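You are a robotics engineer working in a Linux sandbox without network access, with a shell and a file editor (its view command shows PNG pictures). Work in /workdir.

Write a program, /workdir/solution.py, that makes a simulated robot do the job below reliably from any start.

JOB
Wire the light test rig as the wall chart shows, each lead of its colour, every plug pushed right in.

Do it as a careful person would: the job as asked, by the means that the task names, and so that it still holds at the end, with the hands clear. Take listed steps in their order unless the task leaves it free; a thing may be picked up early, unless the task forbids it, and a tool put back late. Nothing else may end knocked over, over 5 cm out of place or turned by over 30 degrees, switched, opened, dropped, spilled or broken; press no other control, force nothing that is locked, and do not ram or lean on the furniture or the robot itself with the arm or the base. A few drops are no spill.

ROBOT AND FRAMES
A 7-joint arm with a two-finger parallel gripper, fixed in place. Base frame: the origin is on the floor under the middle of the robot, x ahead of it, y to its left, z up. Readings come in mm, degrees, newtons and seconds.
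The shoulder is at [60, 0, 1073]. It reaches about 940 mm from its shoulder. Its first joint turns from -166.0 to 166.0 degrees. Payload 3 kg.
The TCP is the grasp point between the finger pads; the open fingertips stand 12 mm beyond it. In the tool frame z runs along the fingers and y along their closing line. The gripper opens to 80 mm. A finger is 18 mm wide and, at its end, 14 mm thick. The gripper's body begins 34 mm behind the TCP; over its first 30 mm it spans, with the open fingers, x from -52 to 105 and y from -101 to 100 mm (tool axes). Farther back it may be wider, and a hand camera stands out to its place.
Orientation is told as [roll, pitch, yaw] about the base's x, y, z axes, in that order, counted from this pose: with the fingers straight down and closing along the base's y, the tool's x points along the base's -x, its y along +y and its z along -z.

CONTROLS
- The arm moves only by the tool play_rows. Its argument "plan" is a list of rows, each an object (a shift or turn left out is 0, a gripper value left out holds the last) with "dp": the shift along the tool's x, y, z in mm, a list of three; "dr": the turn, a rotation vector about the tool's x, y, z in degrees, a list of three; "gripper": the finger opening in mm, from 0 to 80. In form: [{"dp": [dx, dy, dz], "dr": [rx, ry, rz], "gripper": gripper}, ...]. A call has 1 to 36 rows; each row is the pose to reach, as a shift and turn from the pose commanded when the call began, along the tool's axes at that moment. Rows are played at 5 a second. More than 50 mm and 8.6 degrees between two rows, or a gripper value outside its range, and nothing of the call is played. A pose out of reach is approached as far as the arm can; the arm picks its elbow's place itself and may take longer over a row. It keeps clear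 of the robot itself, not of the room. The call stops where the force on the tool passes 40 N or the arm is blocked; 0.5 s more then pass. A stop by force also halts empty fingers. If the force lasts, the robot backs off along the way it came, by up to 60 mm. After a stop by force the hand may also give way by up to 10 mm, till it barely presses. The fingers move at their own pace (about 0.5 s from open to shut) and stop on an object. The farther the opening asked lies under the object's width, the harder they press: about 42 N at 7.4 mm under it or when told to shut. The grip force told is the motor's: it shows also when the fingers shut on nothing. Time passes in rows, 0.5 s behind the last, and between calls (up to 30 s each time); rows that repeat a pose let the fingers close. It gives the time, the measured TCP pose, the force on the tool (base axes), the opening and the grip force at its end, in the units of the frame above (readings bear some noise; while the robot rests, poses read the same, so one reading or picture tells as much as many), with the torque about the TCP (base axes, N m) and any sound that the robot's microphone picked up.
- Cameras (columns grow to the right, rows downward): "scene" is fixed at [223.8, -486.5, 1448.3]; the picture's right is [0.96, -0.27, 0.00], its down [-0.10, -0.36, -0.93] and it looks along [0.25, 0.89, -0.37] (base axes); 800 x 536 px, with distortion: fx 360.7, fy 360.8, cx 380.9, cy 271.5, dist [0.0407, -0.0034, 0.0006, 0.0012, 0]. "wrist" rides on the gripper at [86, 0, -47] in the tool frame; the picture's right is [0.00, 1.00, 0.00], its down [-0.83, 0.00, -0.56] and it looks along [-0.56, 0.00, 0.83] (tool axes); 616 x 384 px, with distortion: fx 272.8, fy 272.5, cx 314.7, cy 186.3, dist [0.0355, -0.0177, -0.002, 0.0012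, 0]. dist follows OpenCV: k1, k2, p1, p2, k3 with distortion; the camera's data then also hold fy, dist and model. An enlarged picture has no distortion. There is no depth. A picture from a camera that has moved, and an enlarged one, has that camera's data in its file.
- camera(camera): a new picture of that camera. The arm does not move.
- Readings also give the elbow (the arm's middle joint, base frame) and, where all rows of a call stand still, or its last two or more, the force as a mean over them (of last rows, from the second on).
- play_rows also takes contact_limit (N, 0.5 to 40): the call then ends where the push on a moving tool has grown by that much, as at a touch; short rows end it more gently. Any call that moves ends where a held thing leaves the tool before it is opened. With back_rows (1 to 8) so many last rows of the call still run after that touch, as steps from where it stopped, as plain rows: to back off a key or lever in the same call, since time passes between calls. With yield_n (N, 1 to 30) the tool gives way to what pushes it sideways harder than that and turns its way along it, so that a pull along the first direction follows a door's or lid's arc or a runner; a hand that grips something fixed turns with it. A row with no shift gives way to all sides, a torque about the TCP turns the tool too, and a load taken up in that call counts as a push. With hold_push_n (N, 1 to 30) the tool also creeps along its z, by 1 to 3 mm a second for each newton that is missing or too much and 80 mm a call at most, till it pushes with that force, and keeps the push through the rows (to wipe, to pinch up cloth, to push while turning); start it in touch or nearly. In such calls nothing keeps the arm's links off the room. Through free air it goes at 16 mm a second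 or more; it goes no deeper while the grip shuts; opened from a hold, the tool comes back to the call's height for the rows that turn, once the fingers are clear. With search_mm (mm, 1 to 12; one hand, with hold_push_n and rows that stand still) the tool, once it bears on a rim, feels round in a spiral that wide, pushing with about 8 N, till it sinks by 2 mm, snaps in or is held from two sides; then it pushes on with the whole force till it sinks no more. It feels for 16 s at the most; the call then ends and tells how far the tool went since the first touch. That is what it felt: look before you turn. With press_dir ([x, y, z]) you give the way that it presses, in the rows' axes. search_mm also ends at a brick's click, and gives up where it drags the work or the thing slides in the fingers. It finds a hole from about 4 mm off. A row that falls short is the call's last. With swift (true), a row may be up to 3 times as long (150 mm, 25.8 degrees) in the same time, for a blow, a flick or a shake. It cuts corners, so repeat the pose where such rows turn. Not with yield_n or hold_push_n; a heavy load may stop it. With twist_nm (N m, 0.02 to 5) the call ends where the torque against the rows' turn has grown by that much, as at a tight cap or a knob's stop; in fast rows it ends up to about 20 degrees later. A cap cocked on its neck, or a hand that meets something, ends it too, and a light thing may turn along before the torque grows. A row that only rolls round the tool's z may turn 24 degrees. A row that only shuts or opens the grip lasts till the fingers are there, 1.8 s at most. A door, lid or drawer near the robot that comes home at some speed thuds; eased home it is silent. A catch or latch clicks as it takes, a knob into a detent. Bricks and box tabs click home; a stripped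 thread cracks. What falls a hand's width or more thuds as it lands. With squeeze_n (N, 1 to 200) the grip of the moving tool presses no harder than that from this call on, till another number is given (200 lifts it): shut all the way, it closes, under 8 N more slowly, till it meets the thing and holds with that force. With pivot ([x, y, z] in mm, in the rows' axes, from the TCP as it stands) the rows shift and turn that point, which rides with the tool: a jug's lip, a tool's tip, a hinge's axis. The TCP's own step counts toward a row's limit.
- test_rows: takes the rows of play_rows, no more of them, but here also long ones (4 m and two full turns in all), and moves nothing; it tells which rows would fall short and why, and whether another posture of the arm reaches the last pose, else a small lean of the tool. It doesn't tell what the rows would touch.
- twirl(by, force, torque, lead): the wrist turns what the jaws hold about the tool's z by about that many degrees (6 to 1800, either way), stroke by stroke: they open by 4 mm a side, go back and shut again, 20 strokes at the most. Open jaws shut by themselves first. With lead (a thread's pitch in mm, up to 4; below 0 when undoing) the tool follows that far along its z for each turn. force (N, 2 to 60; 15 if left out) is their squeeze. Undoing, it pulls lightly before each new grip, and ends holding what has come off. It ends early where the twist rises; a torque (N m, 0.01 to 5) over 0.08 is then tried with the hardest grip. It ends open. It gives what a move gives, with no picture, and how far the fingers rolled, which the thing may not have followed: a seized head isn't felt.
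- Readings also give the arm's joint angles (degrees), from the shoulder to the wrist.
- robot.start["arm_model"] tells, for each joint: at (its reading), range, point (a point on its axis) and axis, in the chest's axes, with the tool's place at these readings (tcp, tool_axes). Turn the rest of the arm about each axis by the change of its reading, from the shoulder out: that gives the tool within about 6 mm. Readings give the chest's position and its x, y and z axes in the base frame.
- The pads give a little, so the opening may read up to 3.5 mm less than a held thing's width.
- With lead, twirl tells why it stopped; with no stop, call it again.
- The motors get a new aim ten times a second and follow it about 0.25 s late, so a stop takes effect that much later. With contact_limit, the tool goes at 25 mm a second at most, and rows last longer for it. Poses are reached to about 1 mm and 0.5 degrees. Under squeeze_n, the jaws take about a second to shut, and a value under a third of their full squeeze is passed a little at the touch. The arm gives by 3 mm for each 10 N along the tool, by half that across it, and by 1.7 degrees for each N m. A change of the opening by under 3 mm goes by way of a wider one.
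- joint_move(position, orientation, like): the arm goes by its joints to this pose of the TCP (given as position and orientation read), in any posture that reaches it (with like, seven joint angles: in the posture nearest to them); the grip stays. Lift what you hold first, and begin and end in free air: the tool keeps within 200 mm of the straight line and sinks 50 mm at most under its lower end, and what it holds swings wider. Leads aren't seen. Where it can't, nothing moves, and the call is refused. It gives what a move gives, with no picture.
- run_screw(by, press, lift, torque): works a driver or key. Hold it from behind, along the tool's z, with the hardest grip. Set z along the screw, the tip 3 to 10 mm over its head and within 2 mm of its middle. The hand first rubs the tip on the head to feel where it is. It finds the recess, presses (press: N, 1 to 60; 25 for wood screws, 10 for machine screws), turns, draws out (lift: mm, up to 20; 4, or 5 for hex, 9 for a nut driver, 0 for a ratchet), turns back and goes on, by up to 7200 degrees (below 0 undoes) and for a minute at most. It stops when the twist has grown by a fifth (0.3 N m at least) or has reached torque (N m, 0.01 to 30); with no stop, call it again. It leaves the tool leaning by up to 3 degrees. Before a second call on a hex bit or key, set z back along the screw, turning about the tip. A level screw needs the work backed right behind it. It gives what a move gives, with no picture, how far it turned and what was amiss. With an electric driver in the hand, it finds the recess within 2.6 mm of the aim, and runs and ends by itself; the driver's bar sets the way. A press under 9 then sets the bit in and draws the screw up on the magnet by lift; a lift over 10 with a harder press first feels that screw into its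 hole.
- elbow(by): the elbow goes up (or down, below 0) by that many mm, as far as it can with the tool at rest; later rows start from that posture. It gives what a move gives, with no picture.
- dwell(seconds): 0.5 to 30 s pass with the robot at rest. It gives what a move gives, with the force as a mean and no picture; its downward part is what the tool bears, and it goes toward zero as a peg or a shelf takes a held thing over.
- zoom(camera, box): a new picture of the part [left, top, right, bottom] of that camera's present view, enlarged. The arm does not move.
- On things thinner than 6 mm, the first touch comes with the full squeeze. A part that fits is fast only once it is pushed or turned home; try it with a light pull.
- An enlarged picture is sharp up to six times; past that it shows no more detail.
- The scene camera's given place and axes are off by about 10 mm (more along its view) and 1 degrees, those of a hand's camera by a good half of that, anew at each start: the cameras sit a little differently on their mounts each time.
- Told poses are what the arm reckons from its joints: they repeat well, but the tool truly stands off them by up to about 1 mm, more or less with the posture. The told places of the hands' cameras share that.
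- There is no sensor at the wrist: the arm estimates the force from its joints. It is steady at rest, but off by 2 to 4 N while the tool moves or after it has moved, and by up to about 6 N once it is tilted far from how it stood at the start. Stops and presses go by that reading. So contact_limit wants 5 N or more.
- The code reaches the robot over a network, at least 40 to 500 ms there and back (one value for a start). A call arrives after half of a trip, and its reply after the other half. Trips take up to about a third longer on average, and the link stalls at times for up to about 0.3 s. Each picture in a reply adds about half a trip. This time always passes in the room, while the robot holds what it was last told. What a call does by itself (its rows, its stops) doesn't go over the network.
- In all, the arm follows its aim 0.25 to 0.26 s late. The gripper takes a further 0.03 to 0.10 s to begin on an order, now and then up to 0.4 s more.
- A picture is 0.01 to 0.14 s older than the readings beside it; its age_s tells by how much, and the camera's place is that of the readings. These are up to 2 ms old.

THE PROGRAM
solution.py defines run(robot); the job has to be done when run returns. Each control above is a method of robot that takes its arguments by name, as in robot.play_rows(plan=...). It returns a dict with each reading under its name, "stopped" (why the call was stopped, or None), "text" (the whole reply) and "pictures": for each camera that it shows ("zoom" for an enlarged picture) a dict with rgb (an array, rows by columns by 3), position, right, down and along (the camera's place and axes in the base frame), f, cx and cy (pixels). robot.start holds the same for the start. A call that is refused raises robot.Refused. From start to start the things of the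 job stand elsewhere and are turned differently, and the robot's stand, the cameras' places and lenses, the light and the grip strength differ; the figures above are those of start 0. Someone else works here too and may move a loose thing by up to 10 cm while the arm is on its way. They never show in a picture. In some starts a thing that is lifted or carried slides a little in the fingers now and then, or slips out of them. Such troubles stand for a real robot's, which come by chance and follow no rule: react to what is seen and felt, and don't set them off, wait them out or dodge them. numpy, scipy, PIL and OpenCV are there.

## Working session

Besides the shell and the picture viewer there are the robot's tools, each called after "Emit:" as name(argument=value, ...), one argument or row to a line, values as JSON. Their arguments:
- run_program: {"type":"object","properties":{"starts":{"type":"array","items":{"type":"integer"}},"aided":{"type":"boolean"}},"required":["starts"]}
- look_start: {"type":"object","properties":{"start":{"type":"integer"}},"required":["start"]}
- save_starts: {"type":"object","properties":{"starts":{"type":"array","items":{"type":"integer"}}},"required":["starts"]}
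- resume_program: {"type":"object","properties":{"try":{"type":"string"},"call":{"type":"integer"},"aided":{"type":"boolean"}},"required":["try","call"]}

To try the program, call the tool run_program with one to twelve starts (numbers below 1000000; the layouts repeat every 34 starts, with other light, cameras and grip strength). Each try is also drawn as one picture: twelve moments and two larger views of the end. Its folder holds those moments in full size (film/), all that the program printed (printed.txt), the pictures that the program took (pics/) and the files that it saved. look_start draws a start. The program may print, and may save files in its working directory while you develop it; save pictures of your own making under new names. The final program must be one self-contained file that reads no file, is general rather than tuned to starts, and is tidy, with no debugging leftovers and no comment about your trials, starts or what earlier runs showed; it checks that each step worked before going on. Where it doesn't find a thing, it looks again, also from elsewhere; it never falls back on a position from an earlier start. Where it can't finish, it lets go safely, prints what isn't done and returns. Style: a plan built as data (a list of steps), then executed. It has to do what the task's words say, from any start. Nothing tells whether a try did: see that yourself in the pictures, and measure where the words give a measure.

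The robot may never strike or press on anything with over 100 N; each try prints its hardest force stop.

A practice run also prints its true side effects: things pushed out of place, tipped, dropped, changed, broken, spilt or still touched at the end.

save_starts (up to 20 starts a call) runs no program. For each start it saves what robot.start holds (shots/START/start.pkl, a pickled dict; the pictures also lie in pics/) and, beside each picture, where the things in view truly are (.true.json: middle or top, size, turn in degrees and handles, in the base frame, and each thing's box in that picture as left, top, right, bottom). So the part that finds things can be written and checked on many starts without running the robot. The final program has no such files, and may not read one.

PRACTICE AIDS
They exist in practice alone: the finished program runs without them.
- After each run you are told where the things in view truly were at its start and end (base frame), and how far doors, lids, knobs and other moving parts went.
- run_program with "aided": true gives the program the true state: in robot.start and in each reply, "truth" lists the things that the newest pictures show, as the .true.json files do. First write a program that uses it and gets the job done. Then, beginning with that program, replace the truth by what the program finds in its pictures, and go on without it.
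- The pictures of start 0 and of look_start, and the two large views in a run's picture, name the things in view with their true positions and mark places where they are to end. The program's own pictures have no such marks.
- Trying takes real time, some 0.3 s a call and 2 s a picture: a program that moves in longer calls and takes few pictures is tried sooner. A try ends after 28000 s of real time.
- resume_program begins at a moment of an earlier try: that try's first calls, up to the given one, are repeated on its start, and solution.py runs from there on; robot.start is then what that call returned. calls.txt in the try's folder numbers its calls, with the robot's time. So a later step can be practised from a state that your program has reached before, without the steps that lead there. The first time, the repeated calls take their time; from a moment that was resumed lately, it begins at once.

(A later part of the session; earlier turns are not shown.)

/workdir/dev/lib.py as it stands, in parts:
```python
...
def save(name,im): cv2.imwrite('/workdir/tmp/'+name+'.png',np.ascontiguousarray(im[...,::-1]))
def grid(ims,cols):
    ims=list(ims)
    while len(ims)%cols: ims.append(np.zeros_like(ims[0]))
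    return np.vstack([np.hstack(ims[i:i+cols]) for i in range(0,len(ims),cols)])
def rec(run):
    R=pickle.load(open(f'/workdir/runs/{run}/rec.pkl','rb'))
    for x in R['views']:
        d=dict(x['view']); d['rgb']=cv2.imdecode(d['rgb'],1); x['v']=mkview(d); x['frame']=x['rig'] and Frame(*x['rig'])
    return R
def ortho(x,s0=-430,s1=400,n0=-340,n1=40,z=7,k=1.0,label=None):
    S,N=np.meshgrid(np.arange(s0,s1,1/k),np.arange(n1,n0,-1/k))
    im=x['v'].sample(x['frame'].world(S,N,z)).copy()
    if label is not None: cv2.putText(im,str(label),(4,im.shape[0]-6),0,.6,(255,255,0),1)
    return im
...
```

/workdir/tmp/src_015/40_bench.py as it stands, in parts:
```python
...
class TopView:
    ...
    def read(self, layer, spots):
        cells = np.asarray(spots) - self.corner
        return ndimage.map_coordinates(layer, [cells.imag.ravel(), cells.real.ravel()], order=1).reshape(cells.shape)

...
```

```bash
cd /workdir && cat src/60_job.py
```

```text
# ---------------------------------------------------------------- the job

SEATED_OUT = 12.5                     # how far a seated plug's middle stands before the boxes
PLUG_WIDTHS, CABLE_WIDTHS = (11.0, 14.2), (0.8, 6.0)
CARRY_Z, CLEAR_Z = 115.0, 165.0
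SHIFT_COST, STUCK_COST = 1.5, 40.0
MOVES_PER_LEAD, ROUNDS = 8, 3

# Places of the hand camera in the rig frame, with its turn from the rig's heading and its tilt.
SOCKET_LOOKS = [(120, -170, 215, 0, 44), (-130, -170, 215, 0, 44), (-290, -170, 215, -40, 42),
                (-100, -150, 225, -40, 25), (170, -150, 225, 40, 25), (-60, -150, 215, 40, 42)]
CHART_LOOKS = [(-40, -190, 330, 0, 70), (0, -210, 290, 0, 76), (-90, -220, 340, 0, 66)]
BENCH_LOOKS = [(-260, -172, 380, 0, 12), (-20, -172, 380, 0, 12), (220, -172, 380, 0, 12)]
# How far the camera stands behind a plug, its height and its tilt; the later ones suit plugs near the robot.
CLOSE_LOOKS = [(18, 225, 26), (55, 222, 35), (90, 210, 44)]
SIDE_STEPS = (135, -135, 95, -95)
# How far a held plug is taken to dip, at each try to push it in.
PUSH_TRIES = (0, 9, 0)


@dataclass
class Move:
    """One plug's way toward its goal. Its cable ends at the anchor; its lead's sockets lie `span` apart."""
    plug: Plug
    goal: Plug
    anchor: complex
    span: float = 0.0
    swing: float = 0.0
    cost: float = 0.0
    grasp: Grasp = None
    plugs_in: bool = False


@dataclass
class Effort:
    """What a lead has taken since one of its plugs last went in."""
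    shifts: int = 0
    misses: tuple = ()
    trouble: Trouble = None


class Wiring:
    """What is known of the rig and its leads, and the ways to look at them and to handle them."""

    def __init__(self, robot):
        self.robot, self.arm = robot, Arm(robot)
        self.eye, self.rest = Eye(self.arm), self.arm.pose
        self.rig = self.survey = self.held = None
        self.sockets, self.sightings, self.leads, self.twins = dict(SOCKETS), [], [], Twins()
        self.ends, self.filled, self.presses, self.fresh, self.effort = {}, set(), Counter(), False, Effort()

    # ---- looking

    def look_at_pose(self, pose):
        too_far = max(self.arm.stretch(pose) + 15 - STRETCH_RANGE[1], 0)
        self.arm.go(pose.shifted(-too_far * bearing(self.arm.azimuth(pose.place))), opening=80)
        self.arm.straighten()
        return self.eye.look()

    def look_from(self, s, n, z, turn, tilt):
        return self.look_at_pose(self.eye.pose_for(self.rig.world(s, n, z), self.rig.heading + turn, tilt))

    def room_views(self):
        yield from (View(picture) for picture in self.robot.start["pictures"].values())
        for azimuth in (70, 25, -20, -65):
            place = self.arm.shoulder + 380 * bearing(azimuth) + 80 * UP
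            yield self.look_at_pose(self.eye.pose_for(place, azimuth, 45))
            yield View(self.robot.camera(camera="scene")["pictures"]["scene"])

    def find_rig(self):
        for view in self.room_views():
            for self.rig in rig_guesses(view, self.arm.shoulder)[:1]:
                closer = rig_guesses(self.look_from(SOCKETS["green IN"], -230, 340, 0, 40), self.arm.shoulder)
                if closer:
                    self.rig = replace(closer[0], heading=wrap(closer[0].heading))
                    return
        raise Trouble("the rig is not to be seen")

    def fit_rig(self, height, doubt):
        level = replace(self.rig, origin=np.r_[self.rig.origin[:2], height])
        self.rig, self.sockets, self.eye.mount, misfit = adjust(self.sightings, level, self.eye.mount, doubt)
        return misfit

    def find_sockets(self):
        for look in SOCKET_LOOKS * 2:
            view = self.look_from(*look)
            frames, slack, least = ([self.rig], 25, 4) if self.sightings else (frames_about(self.rig), 60, 5)
            marks = max((socket_marks(view, frame, slack) for frame in frames), key=len)
            if len(marks) >= least:
                self.sightings.append((view, marks))
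                if self.fit_rig(USUAL_BENCH_HEIGHT, 5) > 1:
                    self.sightings.clear()
                if len(self.sightings) >= len(SOCKET_LOOKS):
                    return
        if len(self.sightings) < 3:
            raise Trouble("the sockets are not to be made out")

    def read_chart(self):
        for look in CHART_LOOKS:
            self.leads = sorted(charted_leads(self.look_from(*look), self.rig),
                                key=lambda lead: SOCKETS[lead.sockets[1]])
            if self.leads:
                return
        raise Trouble("the chart is not to be read")

    def look_over_bench(self, aside=0.0):
        near = self.rig.spot_of(self.arm.pose.place).real
        looks = BENCH_LOOKS if near < BENCH_LOOKS[1][0] else BENCH_LOOKS[::-1]
        seats = [self.seated(lead.colour, socket) for lead in self.leads for socket in lead.sockets
                 if socket in self.filled]
        self.survey = Survey([TopView(self.look_from(s + aside, *rest), self.rig) for s, *rest in looks], seats)
        for colour in {lead.colour for lead in self.leads}:
            self.sort_ends([lead for lead in self.leads if lead.colour == colour])
        self.fresh = True

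    def sort_ends(self, leads):
        """Share the plugs of one colour out among the chart's leads of that colour."""
        ends = [plug for plug in self.survey.inserted + self.survey.loose
                if plug.colour == leads[0].colour][:2 * len(leads)]
        groups = [ends] * len(leads)
        if len(leads) == 2 and ends:
            groups = self.twins.pairs(ends, self.survey.top_over(np.mean([end.spot for end in ends])))
            groups.sort(key=lambda group: sum(end.spot.real / len(group) for end in group))
        shares = [dict(zip(leads, order)) for order in itertools.permutations(groups)]
        self.ends.update(min(shares, key=lambda share: sum(end.socket not in (None, *lead.sockets)
                                                           for lead in leads for end in share[lead])))

    def feel_bench(self):
        """Touch a free spot of the bench: its height settles those of the plugs and the sockets."""
        self.look_over_bench()
        spots = np.add.outer(np.arange(-250, 200, 10.0), 1j * np.arange(BENCH_FRONT + 35, -100, 10.0)).ravel()
        spot = spots[np.argmax(np.minimum(self.survey.read(self.survey.room, spots), 70) - np.abs(spots + 150j) / 20)]
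        touch = Pose(self.rig.at(spot, FINGER_REACH), self.rig.heading)
        self.arm.go(touch.shifted(100 * UP), touch.shifted(10 * UP), opening=20)
        reached = self.arm.move(touch.shifted(-8 * UP), step=0.7, contact_limit=6)
        height = self.arm.pose.place[2] - FINGER_REACH
        self.arm.go(touch.shifted(100 * UP))
        if reached or abs(height - self.rig.origin[2]) > 6:
            raise Trouble("the bench was not felt where it was seen")
        self.fit_rig(height, 0.1)
        self.look_over_bench()

    # ---- choosing

    def seated(self, colour, socket):
        """A plug as it stands when pushed right into a socket."""
        return Plug(colour, complex(self.sockets[socket], -SEATED_OUT), 1j, socket=socket)

    def is_home(self, lead, plug):
        """Whether a plug sits in one of its sockets as deep as the others; each press lessens the doubt."""
        if plug.socket not in lead.sockets:
            return False
        out = np.median([other.spot.imag for other in self.survey.inserted]) - plug.spot.imag
        return out < 1.75 + 0.7 * self.presses[plug.socket]

    def is_wired(self, lead):
        return sum(self.is_home(lead, plug) for plug in self.ends[lead]) == 2

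    def handiest_order(self):
        """The order in which a lead is least likely to be in the way of another one's plugs."""
        def threat(lead, later):
            """What a wired lead would cover of a later one, and how far that one hems it in now."""
            left, right = (self.seated(lead.colour, socket).tail for socket in lead.sockets)
            span = abs(right - left)
            depth = 0.42 * np.sqrt(CABLE_LENGTHS[lead.colour] ** 2 - span ** 2)
            spots = np.array([plug.spot for plug in self.ends[later]], complex) - (left + right) / 2
            bight = np.hypot(spots.real / (span / 2 + 15), spots.imag / depth)
            hemmed = sum(min(planner.in_the_way(Grasp(plug, 1, PLUGGING_LEAN, PLUGGING_ALONG)) / 10, 1)
                         for plug in self.ends[lead]
                         if any(abs(plug.spot - other.spot) < 130 for other in self.ends[later]))
            return np.clip(1 - np.abs(spots) * (1 - 1 / bight) / 70, 0, 1).sum() + hemmed

        planner = self.planner()
        threats = {pair: threat(*pair) for pair in itertools.permutations(self.leads, 2)}
        return min(itertools.permutations(self.leads),
                   key=lambda order: sum(threats[pair] for pair in itertools.combinations(order, 2)))

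    def planner(self, survey=None):
        return Planner(self.arm, self.rig, survey or self.survey, self.survey.inserted, self.effort.misses)

    def rate(self, planner, move, effort):
        """Settle a move's grasp. The more often the lead has been shifted, the tighter a grasp may be."""
        swing = natural_swing(move.plug, move.goal.spot - 40j, move.anchor)
        shift_cost = SHIFT_COST * (1 + effort.shifts)
        direct = planner.for_plugging(move.plug, swing, 1 + move.span / 100)
        options = [(direct.cost, direct, True) if direct else (STUCK_COST, None, False)]
        if not direct or direct.cost > shift_cost:
            shift = planner.for_shifting(move.plug, swing)
            options += [(shift_cost + shift.cost, shift, False)] if shift else []
        cost, grasp, plugs_in = min(options, key=lambda option: option[0])
        return replace(move, cost=cost, swing=swing, grasp=grasp, plugs_in=plugs_in)

    def choose_move(self, lead):
        """The next move: plugs that sit amiss are seen to first, then the lead's plugs go toward their sockets."""
        for other in self.leads:
            for plug in self.ends[other]:
                stray = plug.socket not in (None, *other.sockets)
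                if stray or other is lead and plug.socket and not self.is_home(lead, plug):
                    plug.spot = complex(self.sockets[plug.socket], min(plug.spot.imag - 2, -SEATED_OUT))
                    grasp = Grasp(plug, 1, PLUGGING_LEAN, PLUGGING_ALONG, gap=4.0)
                    return Move(plug, plug, plug.tail, grasp=grasp, plugs_in=not stray)
        planner, ends, options = self.planner(), self.ends[lead], []
        goals = [self.seated(lead.colour, socket) for socket in lead.sockets]
        span = abs(goals[1].spot - goals[0].spot)
        for plug, (goal, other) in itertools.product(ends, itertools.permutations(goals)):
            mate = next((end for end in ends if end is not plug), other)
            if plug.socket or mate.socket == goal.socket:
                continue
            move, later = self.rate(planner, Move(plug, goal, mate.tail, span), self.effort), 0.6
            stretch = abs(mate.tail - goal.tail)
            if not mate.socket and stretch < CABLE_LENGTHS[lead.colour] - 50:
                later = min(self.rate(planner, Move(mate, other, goal.tail, span), Effort()).cost, 5)
            options.append((move.cost + 0.8 * later + stretch / 2000, move))
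        if not options:
            raise Trouble("a plug is not to be seen")
        return min(options, key=lambda option: option[0])[1]

    def look_closer(self, move):
        """Look at the plug from near by, with the wrist already wound, and settle the move."""
        plug, grasp, heading = move.plug, move.grasp, self.planner().pose(move.grasp).heading
        rear = grasp.piece.spot + grasp.way * min(((plug.spot - grasp.piece.spot) / grasp.way).real, 0)
        poses = [self.eye.pose_for(self.rig.at(rear - back * grasp.way, z), heading, tilt)
                 for back, z, tilt in CLOSE_LOOKS]
        pose = max(poses, key=lambda pose: min(self.arm.stretch(pose), 310))
        top = TopView(self.look_at_pose(pose), self.rig)
        seen = top.fit(plug.colour, plug.spot)
        if seen.likeness < 0.7 or abs(seen.spot - plug.spot) > 12 or abs(seen.way - plug.way) > 0.4:
            raise Trouble("the plug no longer lies where it was seen")
        plug.spot, plug.way = seen.spot, seen.way
        planner = self.planner(Survey([top], []))
        move = self.rate(planner, move, self.effort)
        if move.plugs_in:
            move.grasp.plug = replace(plug, dip=self.look_from_aside(planner, pose, top, plug))
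        return planner, move

    def look_from_aside(self, planner, pose, top, plug):
        """How far the plug dips; a slight dip does no harm and is taken as none."""
        left = bearing(pose.heading + 90)
        poses = [aside for aside in (pose.shifted(step * left) for step in SIDE_STEPS)
                 if planner.reachable(aside) and planner.clear(aside.shifted(25 * self.rig.axes[1] - 25 * UP), 80)]
        dip = top.dip(TopView(self.look_at_pose(poses[0]), self.rig), plug) if poses else 0
        return min(dip, 24) if dip > 4 else 0

    # ---- handling

    def rise(self):
        """Take the empty hand up; just above the plugs it opens wide, so that nothing stays wedged in it."""
        start, (_, n, z) = self.arm.pose, self.rig.local(self.arm.pose.place)
        if z < CLEAR_Z - 5:
            back = -self.rig.axes[1] * np.clip(n + 50, 0, 30)
            self.arm.go(start.shifted(0.4 * back + 18 * UP))
            self.arm.grip(np.clip(self.arm.width, PLUG_LENGTH + 6, 80))
            self.arm.go(start.shifted(back + 45 * UP), start.shifted(back + (CLEAR_Z - z) * UP))

    def take_hold(self, planner, grasp):
        """Grip a plug or its cable, and tell the grasp that came of it. Fingers that meet a cable stay above it."""
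        pose = planner.pose(grasp)
        self.arm.go(pose.shifted(HOVER * UP), pose.shifted(24 * UP), opening=grasp.opening, step=30)
        self.arm.move(pose, step=3, contact_limit=7)
        short = self.arm.pose.place[2] - pose.place[2]
        if short > 1.5:
            if grasp.lift + short > RAISED or grasp.on_cable:
                raise Trouble("a finger came down on something")
            grasp = replace(grasp, lift=RAISED)
            self.arm.go(planner.pose(grasp))
        width, (least, most) = self.arm.grip(0), CABLE_WIDTHS if grasp.on_cable else PLUG_WIDTHS
        if not least < width < most:
            raise Trouble("the fingers closed on " + ("nothing" if width < least else "something else"))
        return grasp

    def pick(self, planner, move):
        grasp = self.take_hold(planner, move.grasp)
        self.held, out = replace(move, grasp=grasp), planner.way_out(grasp)
        start = planner.pose(grasp).shifted(0 if grasp.plug.socket else 2 * UP)
        self.arm.go(start, start.shifted(out), start.shifted(out + (14 if grasp.on_cable else 30) * UP),
                    step=5 if grasp.plug.socket else 12)

    def carry(self, goal):
        """Turn the held plug over the open bench, with slack in its cable, and bring it over a pose."""
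        def within_reach(spot):
            reach = max(CABLE_LENGTHS[move.plug.colour] - 100, abs(there - move.anchor))
            return move.anchor + (spot - move.anchor) * min(1, reach / abs(spot - move.anchor))

        move, start = self.held, self.arm.pose
        here, there = (self.rig.spot_of(pose.place) for pose in (start, goal))
        middle = within_reach(complex((here + there).real / 2, min((here + there).imag / 2, -170)))
        self.arm.go(replace(start, place=self.rig.at(within_reach(here), CARRY_Z)),
                    Pose(self.rig.at(middle, CARRY_Z), start.heading + 0.7 * (goal.heading - start.heading), goal.lean),
                    replace(goal, place=self.rig.at(there, CARRY_Z)), step=25)
        if not move.grasp.on_cable and self.arm.width < PLUG_WIDTHS[0]:
            raise Trouble("the plug slipped in the fingers")

    def lay_down(self):
        planner, move = self.planner(), self.held
        laid = planner.dragged_out(move) if move.grasp.on_cable else planner.laid_for_plugging(move)
        pose = planner.pose(laid)
        self.twins.note(move.plug, laid.plug)
        if not laid.on_cable:
            self.carry(pose)
        self.arm.go(pose.shifted(18 * UP), step=12 if laid.on_cable else 25)
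        self.arm.move(pose.shifted(0.5 * UP), step=3, contact_limit=7)
        self.let_go()

    def let_go(self):
        self.arm.grip(np.clip(self.arm.width + 10, 2 * PLUG_RADIUS + 10, 80))
        self.held = None
        self.rise()

    def push(self, force, **options):
        """Push toward the boxes; tells whether a plug was heard to snap in."""
        inward = self.arm.axes.T @ self.rig.axes[1]
        reply = self.arm.play([{}] * 10, hold_push_n=force, press_dir=inward.tolist(), **options)
        return "snap" in reply.get("heard", "")

    def push_in(self, home):
        """Bring the held plug to a socket and feel it in; tells whether it snapped in."""
        inward = self.rig.axes[1]
        self.carry(home.shifted(-65 * inward))
        self.arm.go(home.shifted(-35 * inward + 20 * UP), home.shifted(-22 * inward), step=15)
        self.arm.move(home.shifted(4 * inward), step=2.5, contact_limit=6)
        early = "snap" in self.arm.reply.get("heard", "")
        if self.push(20, search_mm=5) or early or self.push(26, search_mm=5):
            return True
        self.arm.go(home.shifted(-45 * inward), step=10)
        return False

    def press_home(self, planner, move):
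        self.presses[move.plug.socket] += 1
        self.take_hold(planner, move.grasp)
        self.push(20)
        self.let_go()

    def insert(self):
        planner, move = self.planner(), self.held
        if not any(self.push_in(planner.pose(move.grasp.holding(replace(move.goal, dip=-dip)))) for dip in PUSH_TRIES):
            raise Trouble("the plug did not snap in")
        self.filled.add(move.goal.socket)
        self.twins.note(move.plug, move.goal)
        self.let_go()

    def recover(self):
        """Free the hand after a trouble; what it still holds is laid on the bench."""
        if self.held and self.arm.width > 2:
            with suppress(Trouble):
                self.lay_down()
        if self.held:
            self.twins.note(self.held.plug, None)
        with suppress(Trouble):
            self.let_go()

    def withdraw(self):
        self.arm.go(self.rest, opening=80)

    def wire(self, lead):
        """Move the lead's plugs until both are seen in their sockets."""
        self.effort = Effort()
        for count in range(MOVES_PER_LEAD + 1):
            move = None
            try:
                if not self.fresh:
                    self.look_over_bench(aside=(35, 0, -35)[count % 3] if self.effort.trouble else 0)
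                if self.is_wired(lead):
                    return
                if count == MOVES_PER_LEAD:
                    break
                self.fresh = False
                planner, move = self.planner(), self.choose_move(lead)
                if move.grasp and not move.plug.socket:
                    planner, move = self.look_closer(move)
                if not move.grasp:
                    raise Trouble("the hand has no room at the plug")
                if move.plugs_in and move.plug.socket:
                    self.press_home(planner, move)
                elif move.plugs_in:
                    self.pick(planner, move)
                    self.insert()
                else:
                    self.pick(planner, move)
                    self.lay_down()
                self.effort = Effort(0 if move.plugs_in else self.effort.shifts + 1)
            except Trouble as trouble:
                print(f"{lead}: {trouble}; looking again")
                missed = (move.grasp,) if move and move.grasp else ()
                self.effort = Effort(self.effort.shifts, self.effort.misses + missed, trouble)
                self.recover()
        raise Trouble("its plugs are not both in their sockets")


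# ---------------------------------------------------------------- the plan

@dataclass
class Step:
    """An entry of the plan. Its action raises Trouble unless it sees or feels that it has worked."""
    aim: str
    action: Callable
    tries: int = 1
    vital: bool = False


def preparation_plan(job):
    return [Step("find the rig", job.find_rig, 2, vital=True),
            Step("locate the sockets", job.find_sockets, 2, vital=True),
            Step("read the chart", job.read_chart, 2, vital=True),
            Step("feel the bench's height", job.feel_bench, 3, vital=True)]


def wiring_plan(job):
    """The later rounds check each lead again, and mend what was left undone or has been disturbed."""
    return [*(Step(f"plug in the {lead}", partial(job.wire, lead)) for lead in job.handiest_order() * ROUNDS),
            Step("draw the hand back", job.withdraw, 2)]


def execute(plan, job):
    """Carry the steps out in turn; tells whether all the vital ones worked."""
    for step in plan:
        for _ in range(step.tries):
            try:
                step.action()
                break
            except Trouble as trouble:
                print(f"Could not {step.aim}: {trouble}")
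                if job.rig:
                    job.recover()
        else:
            if step.vital:
                return False
    return True


def run(robot):
    job = Wiring(robot)
    if not execute(preparation_plan(job), job):
        print("Not done: no lead is wired.")
        return
    execute(wiring_plan(job), job)
    undone = [str(lead) for lead in job.leads if not job.is_wired(lead)]
    print(f"Not done: the {', the '.join(undone)}." if undone else "The rig is wired as the chart shows.")
```

```bash
cd /workdir && cat src/30_rig.py src/35_chart.py; cat dev/lib.py dev/extra1.py dev/brief.sh dev/t28.py; ls; ls runs 2>/dev/null | tail -30
```

```text
# ---------------------------------------------------------------- finding the rig

def rig_guesses(view, shoulder):
    """Rig frames that would explain a row of a red, a green and a blue lamp, best first."""
    rgb = cv2.GaussianBlur(view.rgb, (0, 0), 1).astype(np.float32)
    tint, lamps = purity(rgb) / (rgb + 15), []
    for i, least in enumerate((0.5, 0.25, 0.3)):
        mask = cv2.morphologyEx((tint[..., i] > least).astype(np.uint8), cv2.MORPH_OPEN, disc(2.9))
        _, _, stats, middles = cv2.connectedComponentsWithStats(mask)
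        places = view.at_height(middles, USUAL_BENCH_HEIGHT + 60)
        depths = (places - view.place) @ view.axes[2]
        areas = stats[:, cv2.CC_STAT_AREA] * (depths / view.focal[0]) ** 2
        lamps.append(places[1:][((depths > 0) & (areas > 1500) & (areas < 25000))[1:]])
    guesses = []
    for red, green, blue in itertools.product(*lamps):
        misfit = abs(np.linalg.norm(blue - red) - (SOCKETS["blue IN"] - SOCKETS["red IN"])) \
            + 2 * np.linalg.norm((red + blue) / 2 - green)
        middle = Frame((red + green + blue) / 3, heading_of(blue - red) + 90)
        rig = Frame(middle.world(-SOCKETS["green IN"], -BOX_DEPTH / 2, -60), middle.heading)
        s, n, _ = rig.local(shoulder)
        if misfit < 90 and abs(s) < 400 and -900 < n < -450:
            guesses.append((misfit + abs(s) / 10 + abs(n) / 10, rig))
    return [rig for _, rig in sorted(guesses, key=lambda guess: guess[0])]


def frames_about(rig):
    """Frames that differ from a guessed one by as much as such a guess may be off; the nearest come first."""
    for turn, shift in itertools.product((0, -6, 6, -12, 12), (0, -20, 20)):
        lamps = Frame(rig.world(SOCKETS["green IN"], shift, 0), rig.heading + turn)
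        yield Frame(lamps.world(-SOCKETS["green IN"], 0, 0), lamps.heading)


def dark_discs(view, rig):
    """The pixels of the socket-sized dark discs on the boxes' fronts."""
    scale = 0.5
    along, up = np.meshgrid(np.arange(-420, 360, scale), np.arange(-5, 90, scale))
    points = rig.world(along, 0, up)
    shade = view.sample(points, view.rgb.max(2).astype(np.float32))
    smooth = cv2.GaussianBlur(shade, (0, 0), 1 / scale)
    around = cv2.erode(smooth, disc(7.5 / scale) - np.pad(disc(6 / scale), 3))
    contrast = (around - smooth) / (around + 10) * cv2.erode(view.sample(points, view.unhidden()), disc(8 / scale))
    pixels = []
    for peak in zip(*np.nonzero((contrast > 0.2) & (contrast == cv2.dilate(contrast, disc(6 / scale))))):
        depth = around[peak] - smooth[peak]
        dark = np.clip((around[peak] - shade) / depth - 0.3, 0, 0.4) / 0.4
        dark *= np.hypot(along - along[peak], up - up[peak]) < 5
        if 15 < dark.sum() * scale ** 2 < 60:
            pixels.append(view.pixel(np.tensordot(dark, points, 2) / dark.sum()))
    return np.reshape(pixels, (-1, 2))


def socket_marks(view, rig, slack):
    """Name the dark discs by the sockets' spacing; they may lie `slack` off their due places."""
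    pixels, built, best, marks = dark_discs(view, rig), np.array(list(SOCKETS.values())), 0, {}
    if len(pixels) < 2:
        return marks
    seen = rig.local(view.at_height(pixels, rig.origin[2] + SOCKET_Z)) @ (1, 1j, 0)
    for (i, j), (a, b) in itertools.product(itertools.permutations(range(len(seen)), 2),
                                            itertools.combinations(range(len(built)), 2)):
        stretch = (seen[j] - seen[i]) / (built[b] - built[a])
        due = seen[i] + stretch * (built - built[a])
        off = np.abs(due[:, None] - seen)
        found = (off.min(1) < 3) & (np.abs(due - built) < slack)
        score = found.sum() - np.abs(due - built).mean() / (4 * slack)
        if abs(stretch - 1) < 0.15 and score > best:
            best = score
            marks = {name: pixels[k] for name, k, hit in zip(SOCKETS, off.argmin(1), found) if hit}
    return marks


def adjust(sightings, rig, mount, height_doubt):
    """Fit the rig's frame, its sockets' places and the camera's mount to all socket sightings."""
    names, built = list(SOCKETS), np.array(list(SOCKETS.values()))

    def unpack(x):
        return Frame(rig.origin + x[6:9], rig.heading + x[9]), built + x[10:]

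    def misfit(x):
        frame, places = unpack(x)
        terms = [x[:3] / 20, x[3:6] / 2, [x[8] / height_doubt], [x[9] / 30], x[10:] / 2]
        for view, marks in sightings:
            view.correct(x[:6])
            for name, pixel in marks.items():
                point = frame.world(places[names.index(name)], 0, SOCKET_Z)
                terms.append((view.pixel(point) - pixel) / view.focal * np.linalg.norm(point - view.place))
        return np.concatenate(terms)

    fit = optimize.least_squares(misfit, np.r_[mount, np.zeros(4 + len(names))], loss="soft_l1", f_scale=0.7)
    frame, places = unpack(fit.x)
    return frame, dict(zip(names, places)), fit.x[:6], float(np.sqrt(np.mean(misfit(fit.x)[8 + len(names):] ** 2)))


# ---------------------------------------------------------------- reading the chart

@dataclass(frozen=True)
class Lead:
    colour: str
    sockets: tuple

    def __str__(self):
        return f"{self.colour} lead from {self.sockets[0]} to {self.sockets[1]}"


def charted_leads(view, rig):
    """The leads that the chart shows: a wire drops from each socket and meets its mate at its foot."""
    along, up = np.meshgrid(np.arange(-400, 400, 0.5), np.arange(420, 110, -0.5))
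    points = rig.world(along, WALL, up)
    rgb = view.sample(points).astype(np.float32)
    paper = cv2.morphologyEx(cv2.GaussianBlur(rgb, (0, 0), 1), cv2.MORPH_CLOSE, np.ones((1, 25), np.uint8))
    ratio = rgb / (paper + 1)
    ink = (ratio.min(-1) < 0.62) * cv2.erode(view.sample(points, view.unhidden()), np.ones((1, 25), np.uint8))
    upright = cv2.morphologyEx(ink, cv2.MORPH_OPEN, np.ones((20, 1), np.uint8))
    counts = (np.diff(upright.astype(int), axis=1) > 0).sum(1)
    band = np.nonzero(ndimage.binary_erosion(counts == len(SOCKETS), iterations=12))[0]
    if not len(band):
        return []
    row, wires = band[-1], []
    for (columns,), name in zip(ndimage.find_objects(ndimage.label(upright[row])[0]), SOCKETS):
        column = (columns.start + columns.stop) // 2
        tint = purity(ratio[row - 10:row + 10, column].mean(0))
        drawn = ndimage.binary_closing(upright[row - 20:, column - 6:column + 7].any(1), iterations=12)
        wires.append((COLOURS[tint.argmax()] if tint.max() > 0.12 else "black", drawn[20:].argmin(), name))
    leads = []
    while wires:
        colour, foot, name = wires.pop(0)
        mates = [wire for wire in wires if wire[0] == colour and abs(wire[1] - foot) < 20]
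        if not mates:
            return []
        wires.remove(mates[0])
        leads.append(Lead(colour, (name, mates[0][2])))
    return leads


import glob, pickle, json, sys, os
import numpy as np
np.set_printoptions(suppress=True,linewidth=200,precision=2)
for _f in sorted(glob.glob('/workdir/src/*.py')): exec(compile(open(_f).read(),_f,'exec'))
def mkview(d):
    v=View.__new__(View); v.__dict__.update(d); return v
def data(run):
    D=pickle.load(open(glob.glob(f'/workdir/runs/{run}/**/data.pkl',recursive=True)[0],'rb')); return D
def save(name,im): cv2.imwrite('/workdir/tmp/'+name+'.png',np.ascontiguousarray(im[...,::-1]))
def grid(ims,cols):
    ims=list(ims)
    while len(ims)%cols: ims.append(np.zeros_like(ims[0]))
    return np.vstack([np.hstack(ims[i:i+cols]) for i in range(0,len(ims),cols)])
def rec(run):
    R=pickle.load(open(f'/workdir/runs/{run}/rec.pkl','rb'))
    for x in R['views']:
        d=dict(x['view']); d['rgb']=cv2.imdecode(d['rgb'],1); x['v']=mkview(d); x['frame']=x['rig'] and Frame(*x['rig'])
    return R
def ortho(x,s0=-430,s1=400,n0=-340,n1=40,z=7,k=1.0,label=None):
    S,N=np.meshgrid(np.arange(s0,s1,1/k),np.arange(n1,n0,-1/k))
    im=x['v'].sample(x['frame'].world(S,N,z)).copy()
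    if label is not None: cv2.putText(im,str(label),(4,im.shape[0]-6),0,.6,(255,255,0),1)
    return im
def mosaic(R,i,s0=-430,s1=400,n0=-340,n1=40,k=1.0):
    xs=R['views'][i-2:i+1]; ims=[ortho(x,s0,s1,n0,n1,k=k) for x in xs]
    near=np.argmin([abs(np.arange(s0,s1,1/k)-x['frame'].local(x['v'].place)[0]) for x in xs],0)
    im=np.choose(near[None,:,None],ims).astype(np.uint8).copy(); cv2.putText(im,f"v{i}",(4,im.shape[0]-6),0,.6,(255,255,0),1); return im
def surveys(R):
    I=[i for i,x in enumerate(R['views']) if x['stack'][-1:]==['look_over_bench']]; return I[2::3]
_mv=Arm.move
def _move(self,*w,**k):
    job=CTX['job']
    if CTX['stack'][-1:]==['push_in'] and k.get('contact_limit'):
        job.eye.view_of(job.robot.zoom(camera='wrist',box=[234,284,394,384])['pictures']['zoom'])
        tcp=job.rig.local(self.pose.place)
        log(f'   HELD v{len(REC["views"])-1}',[(t[4:],np.round(np.array(t[1:4])-tcp,1).tolist()) for t in _truth(job,job.robot.truth) if np.linalg.norm(np.array(t[1:4])-tcp)<25])
    return _mv(self,*w,**k)
Arm.move=_move
#!/bin/bash
# brief view of a run's log
grep -E "SURVEY|MOVE|TROUBLE|HELD|hold_push|heard|Traceback|Error|RIG|NOTE" runs/$1/log.txt | grep -v TEXT | sed -E "s/np\.float64//g; s/stopped in row [0-9]+: //; s/; the commanded pose[^{]*//; s/\{'hold_push_n[^}]*\}//; s/the tool went since the first touch/went/; s/q\[[^]]*\]//; s/it sank and bears again, or is held from two sides/sank/" | cut -c1-${2:-260}
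exec(open('/workdir/dev/t18.py').read().split("if __name__")[0])
import time
def show(m):
    g=m.grasp; return (m.goal.socket,'PLUG' if m.plugs_in else 'SHIFT',round(m.cost,2),g and (np.round(g.plug.spot),np.round(g.along),g.aside,g.skew,g.lift))
for a in sys.argv[1:]:
    run,i,k=a.split(':'); job=setup(run,int(i))
    for c in COLOURS: job.sort_ends([l for l in job.leads if l.colour==c])
    t=time.time(); m=job.choose_move(job.leads[int(k)]); print(a,str(show(m)).replace('np.complex128','').replace('np.float64',''),round(time.time()-t,1),[l.sockets[1] for l in job.handiest_order()])
    if m.grasp and not m.plugs_in:
        P=job.planner(); job.arm.pose=P.pose(m.grasp); l=P.dragged_out(m) if m.grasp.on_cable else P.laid_for_plugging(m); print('    laid',np.round(l.plug.spot),round(np.angle(l.plug.way/1j,deg=True)))
__pycache__
dev
pics
runs
shots
solution.py
src
start0
tmp
018_start114
018_start115
018_start116
018_start117
018_start118
018_start119
018_start120
018_start121
018_start122
018_start123
019_start105
020_start105
021_start105
022_start105
023_start105
024_start105
025_start105
026_start105
027_start124
027_start125
027_start126
027_start127
027_start128
027_start129
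027_start130
027_start131
027_start132
027_start133
027_start134
027_start135
```

```bash
cd /workdir && dev/brief.sh 027_start128 230 | tail -90
```

```text
SURVEY v10 k(-365,-292)@180:1.49 k(-314,-291)@180:1.50 k(-235,-120)@144:1.41 k(-193,-150)@144:1.45 r(-100,-173)@-149:1.38 r(-56,-145)@-145:1.37 g(112,-133)@-144:1.49 g(154,-103)@-141:1.50 b(295,-264)@-158:1.46 b(343,-244)@-155:1.4
SURVEY v13 k(-365,-290)@180:1.49 k(-314,-290)@180:1.49 k(-235,-119)@144:1.42 k(-193,-149)@144:1.45 r(-99,-173)@-146:1.43 r(-57,-143)@-146:1.37 g(112,-133)@-145:1.48 g(153,-102)@-141:1.49 b(294,-263)@-159:1.46 b(342,-243)@-155:1.47
RIG Frame(origin=array([565.41959092, 536.54009893, 740.19333027]), heading=(45.0492765438289)) [3.96 8.73 4.44 0.28 0.39 0.26]
NOTE order ['green IN', 'red IN', 'splitter IN', 'dimmer IN', 'blue IN']
MOVE green IN SHIFT cost 1.57 swing 145 g(112,-133)@-145 f-1 (0,0) a0 k0 g4.5 l0.7 d0.0
  v14 MOVE green IN SHIFT cost 1.57 swing 146 g(110,-132)@-146 f-1 (0,0) a0 k0 g4.5 l0.7 d0.0
SURVEY v17 k(-365,-290)@180:1.48 k(-314,-290)@180:1.50 k(-236,-119)@144:1.40 k(-193,-149)@144:1.46 r(-99,-173)@-146:1.43 r(-57,-144)@-145:1.34 g(153,-115)@-47:1.43 g(168,-163)@-48:1.44 b(295,-264)@-159:1.47 b(343,-244)@-155:1.47 |
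MOVE green IN PLUG cost 0.00 swing 48 g(168,-163)@-48 f1 (-6,0) a0 k0 g6 l0.7 d0.0
  v19 MOVE green IN PLUG cost 0.00 swing 47 g(168,-162)@-47 f1 (-6,0) a0 k0 g6 l0.7 d0
   HELD v20 [((0, 90), [0.5, 4.9, -7.3])]
   #63 t123 insert/push_in play10  at 187.4,-18.9,50.0 w12.4 f[ 0. -9. -1.]  sank{'went': [3.8, 3.5, 0.6], 'heard': 'snap'}
SURVEY v23 k(-365,-290)@180:1.48 k(-314,-290)@180:1.49 k(-235,-119)@144:1.41 k(-193,-149)@144:1.44 r(-99,-173)@-146:1.42 r(-57,-144)@-145:1.35 g(156,-117)@-19:1.48 b(295,-264)@-159:1.48 b(342,-243)@-155:1.45 | IN greIN:1.1,2 | TW 
MOVE splitter A PLUG cost 0.00 swing 19 g(156,-117)@-19 f1 (-6,0) a0 k0 g6 l0.7 d0.0
  v25 MOVE splitter A PLUG cost 0.00 swing 19 g(155,-117)@-19 f1 (-6,0) a0 k0 g6 l0.7 d0
   HELD v26 [((-1, 90), [0.5, 6.0, -7.5])]
   #86 t171 insert/push_in play10  at -88.0,-19.4,49.7 w12.9 f[ 1. -9.  1.]  sank{'went': [3.9, 3.6, 0.3], 'heard': 'snap'}
SURVEY v29 k(-365,-291)@180:1.51 k(-314,-290)@-179:1.50 k(-235,-119)@144:1.40 k(-193,-149)@145:1.45 r(-99,-173)@-147:1.42 r(-53,-148)@-143:1.36 b(295,-264)@-157:1.47 b(342,-243)@-155:1.46 | IN spl A:1.1,2 greIN:1.1,2 | TW 25 25 
MOVE red IN SHIFT cost 1.57 swing 143 r(-53,-148)@-143 f-1 (0,0) a0 k0 g4.5 l0.7 d0.0
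  v30 MOVE red IN SHIFT cost 1.57 swing 143 r(-54,-148)@-143 f-1 (0,0) a0 k0 g4.5 l0.7 d0.0
SURVEY v33 k(-365,-290)@180:1.49 k(-314,-290)@180:1.50 k(-236,-119)@144:1.42 k(-193,-149)@144:1.46 r(-100,-174)@-142:1.41 r(7,-163)@-95:1.38 b(295,-263)@-158:1.44 b(342,-243)@-156:1.47 | IN spl A:1.1,2 greIN:1.1,2 | TW 25 25 
MOVE red IN PLUG cost 0.00 swing 95 r(7,-163)@-95 f1 (-6,0) a0 k0 g6 l0.7 d0.0
  v35 MOVE red IN PLUG cost 0.00 swing 95 r(7,-164)@-95 f1 (-6,0) a0 k0 g6 l0.7 d0
   HELD v36 [((0, 90), [-0.1, 5.5, -6.8])]
   #128 t260 insert/push_in play10  at 91.9,-18.6,49.2 w12.7 f[ 2. -8.  2.]  sank{'went': [3.6, 3.9, -0.1], 'heard': 'snap'}
SURVEY v39 k(-365,-290)@180:1.48 k(-314,-290)@180:1.47 k(-235,-119)@144:1.41 k(-193,-149)@144:1.45 r(-101,-179)@-135:1.43 b(295,-264)@-158:1.48 b(342,-243)@-155:1.48 | IN redIN:1.1,2 spl A:1.1,2 greIN:1.1,2 | TW 25 25 
MOVE splitter C PLUG cost 0.67 swing -225 r(-101,-179)@-135 f1 (-6,0) a0 k-20 g6 l0.7 d0.0
  v41 MOVE splitter C PLUG cost 0.67 swing -224 r(-102,-180)@-136 f1 (-6,0) a0 k-20 g6 l0.7 d0
   HELD v42 [((0, 90), [-0.2, 8.1, -8.0])]
   #154 t318 insert/push_in play10  at 0.2,-21.2,50.2 w12.7 f[  2. -10.   1.]  sank{'went': [3.9, 3.8, 0.1], 'heard': 'snap'}
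SURVEY v45 k(-366,-290)@180:1.50 k(-314,-290)@180:1.49 k(-236,-119)@144:1.42 k(-194,-149)@146:1.45 b(294,-264)@-159:1.45 b(342,-243)@-155:1.47 | IN spl C:1.0,2 redIN:1.1,2 spl A:0.7,1 greIN:1.0,2 | TW 25 25 
MOVE splitter IN PLUG cost 0.00 swing -144 k(-236,-119)@144 f1 (-6,0) a0 k0 g6 l0.7 d0.0
  v47 MOVE splitter IN PLUG cost 0.00 swing -144 k(-236,-120)@144 f1 (-6,0) a0 k0 g6 l0.7 d0
   HELD v48 [((0, 90), [-0.0, 5.7, -7.3])]
   #179 t374 insert/push_in play10  at -131.8,-18.3,49.8 w12.4 f[ 1. -9.  0.]  sank{'went': [3.7, 3.5, 0.6], 'heard': 'snap'}
SURVEY v51 k(-366,-290)@180:1.47 k(-314,-290)@180:1.49 k(-203,-162)@78:1.42 b(294,-264)@-159:1.46 b(342,-243)@-155:1.48 | IN splIN:1.2,1 spl C:1.0,2 redIN:1.1,2 spl A:0.7,0 greIN:1.0,2 | TW 62 66 
MOVE dimmer OUT PLUG cost 0.00 swing -78 k(-203,-162)@78 f1 (-6,0) a0 k0 g6 l0.7 d0.0
  v53 MOVE dimmer OUT PLUG cost 0.00 swing -78 k(-204,-162)@78 f1 (-6,0) a0 k0 g6 l0.7 d0
   HELD v54 [((-1, 93), [0.4, 4.1, -7.4])]
   #203 t424 insert/push_in play10  at -204.0,-17.6,49.7 w12.7 f[-0. -9.  1.]  sank{'went': [3.5, 3.4, 0.4], 'heard': 'snap'}
SURVEY v57 k(-365,-290)@180:1.49 k(-314,-290)@180:1.50 b(295,-263)@-158:1.46 b(342,-243)@-155:1.46 | IN dimUT:1.2,0 splIN:1.1,1 spl C:1.0,2 redIN:1.1,2 spl A:0.7,1 greIN:1.0,2 | TW 107 108 
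MOVE dimmer IN PLUG cost 0.00 swing -180 k(-365,-290)@180 f1 (-6,0) a0 k0 g6 l0.7 d0.0
  v59 MOVE dimmer IN PLUG cost 0.00 swing -180 k(-366,-291)@180 f1 (-6,0) a0 k0 g6 l0.7 d0
   HELD v60 [((0, 89), [0.1, 4.3, -7.7])]
   #228 t483 insert/push_in play10  at -256.5,-17.4,51.3 w12.7 f[  2. -10.  -1.]  sank{'went': [3.6, 4.3, 1.5], 'heard': 'snap'}
SURVEY v63 k(-305,-291)@139:1.37 b(295,-263)@-158:1.47 b(342,-243)@-155:1.47 | IN dimIN:1.1,2 dimUT:1.1,1 splIN:1.1,1 spl C:1.1,2 redIN:1.1,2 spl A:0.6,1 greIN:1.1,2 | TW 62 83 
MOVE supply OUT PLUG cost 0.00 swing -139 k(-305,-291)@139 f1 (-6,0) a0 k0 g6 l0.7 d0.0
  v65 MOVE supply OUT PLUG cost 0.00 swing -138 k(-305,-293)@138 f1 (-6,0) a0 k0 g6 l0.7 d0
   HELD v66 [((1, 89), [-0.6, 4.2, -8.1])]
   #252 t537 insert/push_in play10  at -340.2,-17.4,50.0 w12.4 f[  1. -10.   1.]  sank{'went': [4.0, 3.9, 0.0], 'heard': 'snap'}
SURVEY v69 b(294,-264)@-159:1.47 b(342,-243)@-155:1.47 | IN supUT:1.1,1 dimIN:1.1,1 dimUT:1.1,0 splIN:1.1,0 spl C:1.0,2 redIN:1.1,2 spl A:0.7,1 greIN:1.1,2 | TW 98 131 
MOVE splitter B SHIFT cost 2.27 swing -201 b(294,-264)@-159 f-1 (-7,0) a14 k0 g4.5 l0.7 d0.0
  v70 MOVE splitter B SHIFT cost 2.27 swing -201 b(294,-263)@-159 f-1 (-7,0) a14 k0 g4.5 l0.7 d0.0
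SURVEY v73 b(177,-199)@120:1.45 b(344,-243)@-166:1.47 | IN supUT:1.1,1 dimIN:1.2,2 dimUT:1.1,0 splIN:1.1,1 spl C:1.1,2 redIN:1.1,2 spl A:0.7,0 greIN:1.0,2 | TW 98 100 
MOVE splitter B PLUG cost 0.00 swing -120 b(177,-199)@120 f1 (-6,0) a0 k0 g6 l0.7 d0.0
  v75 MOVE splitter B PLUG cost 0.00 swing -120 b(177,-200)@120 f1 (-6,0) a0 k0 g6 l0.7 d0
   HELD v76 [((0, 90), [0.6, 5.0, -8.0])]
   #295 t639 insert/push_in play10  at -43.3,-20.9,50.7 w12.9 f[ 1. -8. -0.]  sank{'went': [1.8, 1.3, 1.2]}
   #296 t647 insert/push_in play10  at -43.5,-20.4,51.7 w12.7 f[-0. -7.  2.]  sank{'went': [0.4, 0.3, 1.0]}
   HELD v77 [((-1, 99), [-0.2, 5.7, -6.5])]
   #302 t675 insert/push_in play10  at -43.8,-22.8,44.9 w12.7 f[ 1. -7. -0.]   {'went': [1.6, 1.0, -0.6]}
   #303 t692 insert/push_in play10  at -44.8,-22.8,44.5 w12.7 f[ 2. -9. -1.]   {'went': [-0.7, 1.1, -0.7]}
   HELD v78 [((0, 90), [-0.4, 4.0, -7.0])]
   #309 t712 insert/push_in play10  at -44.1,-20.4,51.3 w12.7 f[ 1. -9.  1.]  sank{'went': [1.5, 1.8, 1.9]}
   #310 t720 insert/push_in play10  at -44.6,-20.0,51.9 w12.7 f[ 2. -8.  1.]  sank{'went': [0.0, 0.7, 0.6]}
TROUBLE in insert the plug did not snap in
SURVEY v81 r(9,-36)@-171:0.80 b(29,-146)@84:1.41 b(312,-255)@-142:1.44 | IN supUT:1.1,2 dimIN:1.1,1 dimUT:1.2,0 splIN:1.1,1 spl C:1.1,2 redIN:1.1,2 spl A:0.7,2 greIN:1.1,2 | TW 98 100 
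MOVE splitter B PLUG cost 0.60 swing 142 b(312,-255)@-142 f1 (-6,0) a-8 k10 g6 l0.7 d0.0
  v83 MOVE splitter B PLUG cost 0.60 swing 142 b(310,-255)@-142 f1 (-6,0) a-8 k10 g6 l0.7 d0
   HELD v84 [((-1, 89), [0.4, 4.4, -7.7])]
   #340 t796 insert/push_in play10  at -44.2,-19.9,47.7 w12.7 f[ 1. -9.  0.]   {'went': [3.1, 3.5, -2.3]}
   #341 t813 insert/push_in play10  at -42.7,-19.8,47.8 w12.7 f[ 2. -7. -1.]   {'went': [1.3, -1.0, -0.1]}
   HELD v85 [((2, 107), [0.1, 5.4, -7.1])]
   #347 t835 insert/push_in play10  at -44.6,-22.7,44.1 w12.7 f[  2. -10.  -1.]  sank{'went': [3.0, 3.5, -2.0]}
   #348 t844 insert/push_in play10  at -45.5,-22.1,45.3 w12.7 f[ 1. -9.  0.]  sank{'went': [-0.1, 1.0, 1.1]}
   HELD v86 [((1, 96), [0.4, 4.4, -7.6])]
   #354 t872 insert/push_in play10  at -43.7,-20.5,49.7 w12.7 f[ 1. -8.  0.]   {'went': [1.7, 1.2, 1.5]}
   #355 t880 insert/push_in play10  at -44.0,-17.3,51.7 w12.7 f[-0. -8. -2.]  sank{'went': [1.8, 2.4, 1.8], 'heard': 'snap'}
SURVEY v89 b(-43,-158)@140:1.44 | IN supUT:1.1,1 dimIN:1.1,2 dimUT:1.1,0 splIN:1.1,1 spl C:0.8,2 redIN:1.1,2 spl A:0.8,2 greIN:1.1,2 spl B:1.1,2 | TW 98 100 
MOVE blue IN SHIFT cost 1.57 swing 220 b(-43,-158)@140 f-1 (0,0) a0 k0 g4.5 l0.7 d0.0
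  v90 MOVE blue IN SHIFT cost 1.57 swing 220 b(-43,-158)@140 f-1 (0,0) a0 k0 g4.5 l0.7 d0.0
SURVEY v93 b(-7,-199)@-152:1.48 | IN supUT:1.1,2 dimIN:1.2,2 dimUT:1.1,0 splIN:1.2,1 spl C:0.9,2 redIN:1.1,2 spl A:0.8,2 greIN:1.1,2 spl B:1.1,2 | TW 98 100 
MOVE blue IN SHIFT cost 3.08 swing 152 b(-7,-199)@-152 f-1 (0,0) a0 k0 g4.5 l0.7 d0.0
  v94 MOVE blue IN SHIFT cost 3.08 swing 151 b(-8,-198)@-151 f-1 (0,0) a0 k0 g4.5 l0.7 d0.0
SURVEY v97 b(45,-194)@-108:1.45 | IN supUT:1.1,0 dimIN:1.1,2 dimUT:1.2,0 splIN:1.1,0 spl C:0.8,2 redIN:1.1,1 spl A:0.8,2 greIN:1.1,2 spl B:1.1,2 | TW 98 100 
MOVE blue IN PLUG cost 0.00 swing 108 b(45,-194)@-108 f1 (-6,0) a0 k0 g6 l0.7 d0.0
  v99 MOVE blue IN PLUG cost 0.00 swing 108 b(44,-195)@-108 f1 (-6,0) a0 k0 g6 l0.7 d0
   HELD v100 [((180, 90), [0.3, 3.8, -8.3])]
   #417 t1006 insert/push_in play10  at 282.1,-18.0,50.1 w12.7 f[ -1. -10.   3.]  sank{'went': [3.9, 3.8, 0.4], 'heard': 'snap'}
SURVEY v103 r(6,-37)@-171:0.99 | IN supUT:1.1,2 dimIN:1.1,2 dimUT:1.2,1 splIN:1.1,1 spl C:1.0,2 redIN:1.0,2 spl A:0.7,2 greIN:1.1,2 spl B:1.1,2 bluIN:1.0,2 | TW 98 100 
```

```bash
cd /workdir && cat > dev/t37.py <<'E'
exec(open('/workdir/dev/lib.py').read())
R=rec('027_start128')
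ims=[]
for i in (76,77,78,84,85,86):
    im=R['views'][i]['v'].rgb; ims.append(cv2.resize(im,(616,384)))
save('a',grid(ims,3))
save('b',grid([ortho(R['views'][i],-170,130,-200,30,z=42,k=2,label=i) for i in (72,73,80,81,88,102)],3))
E
python3 dev/t37.py
```

```text
(no output)
```

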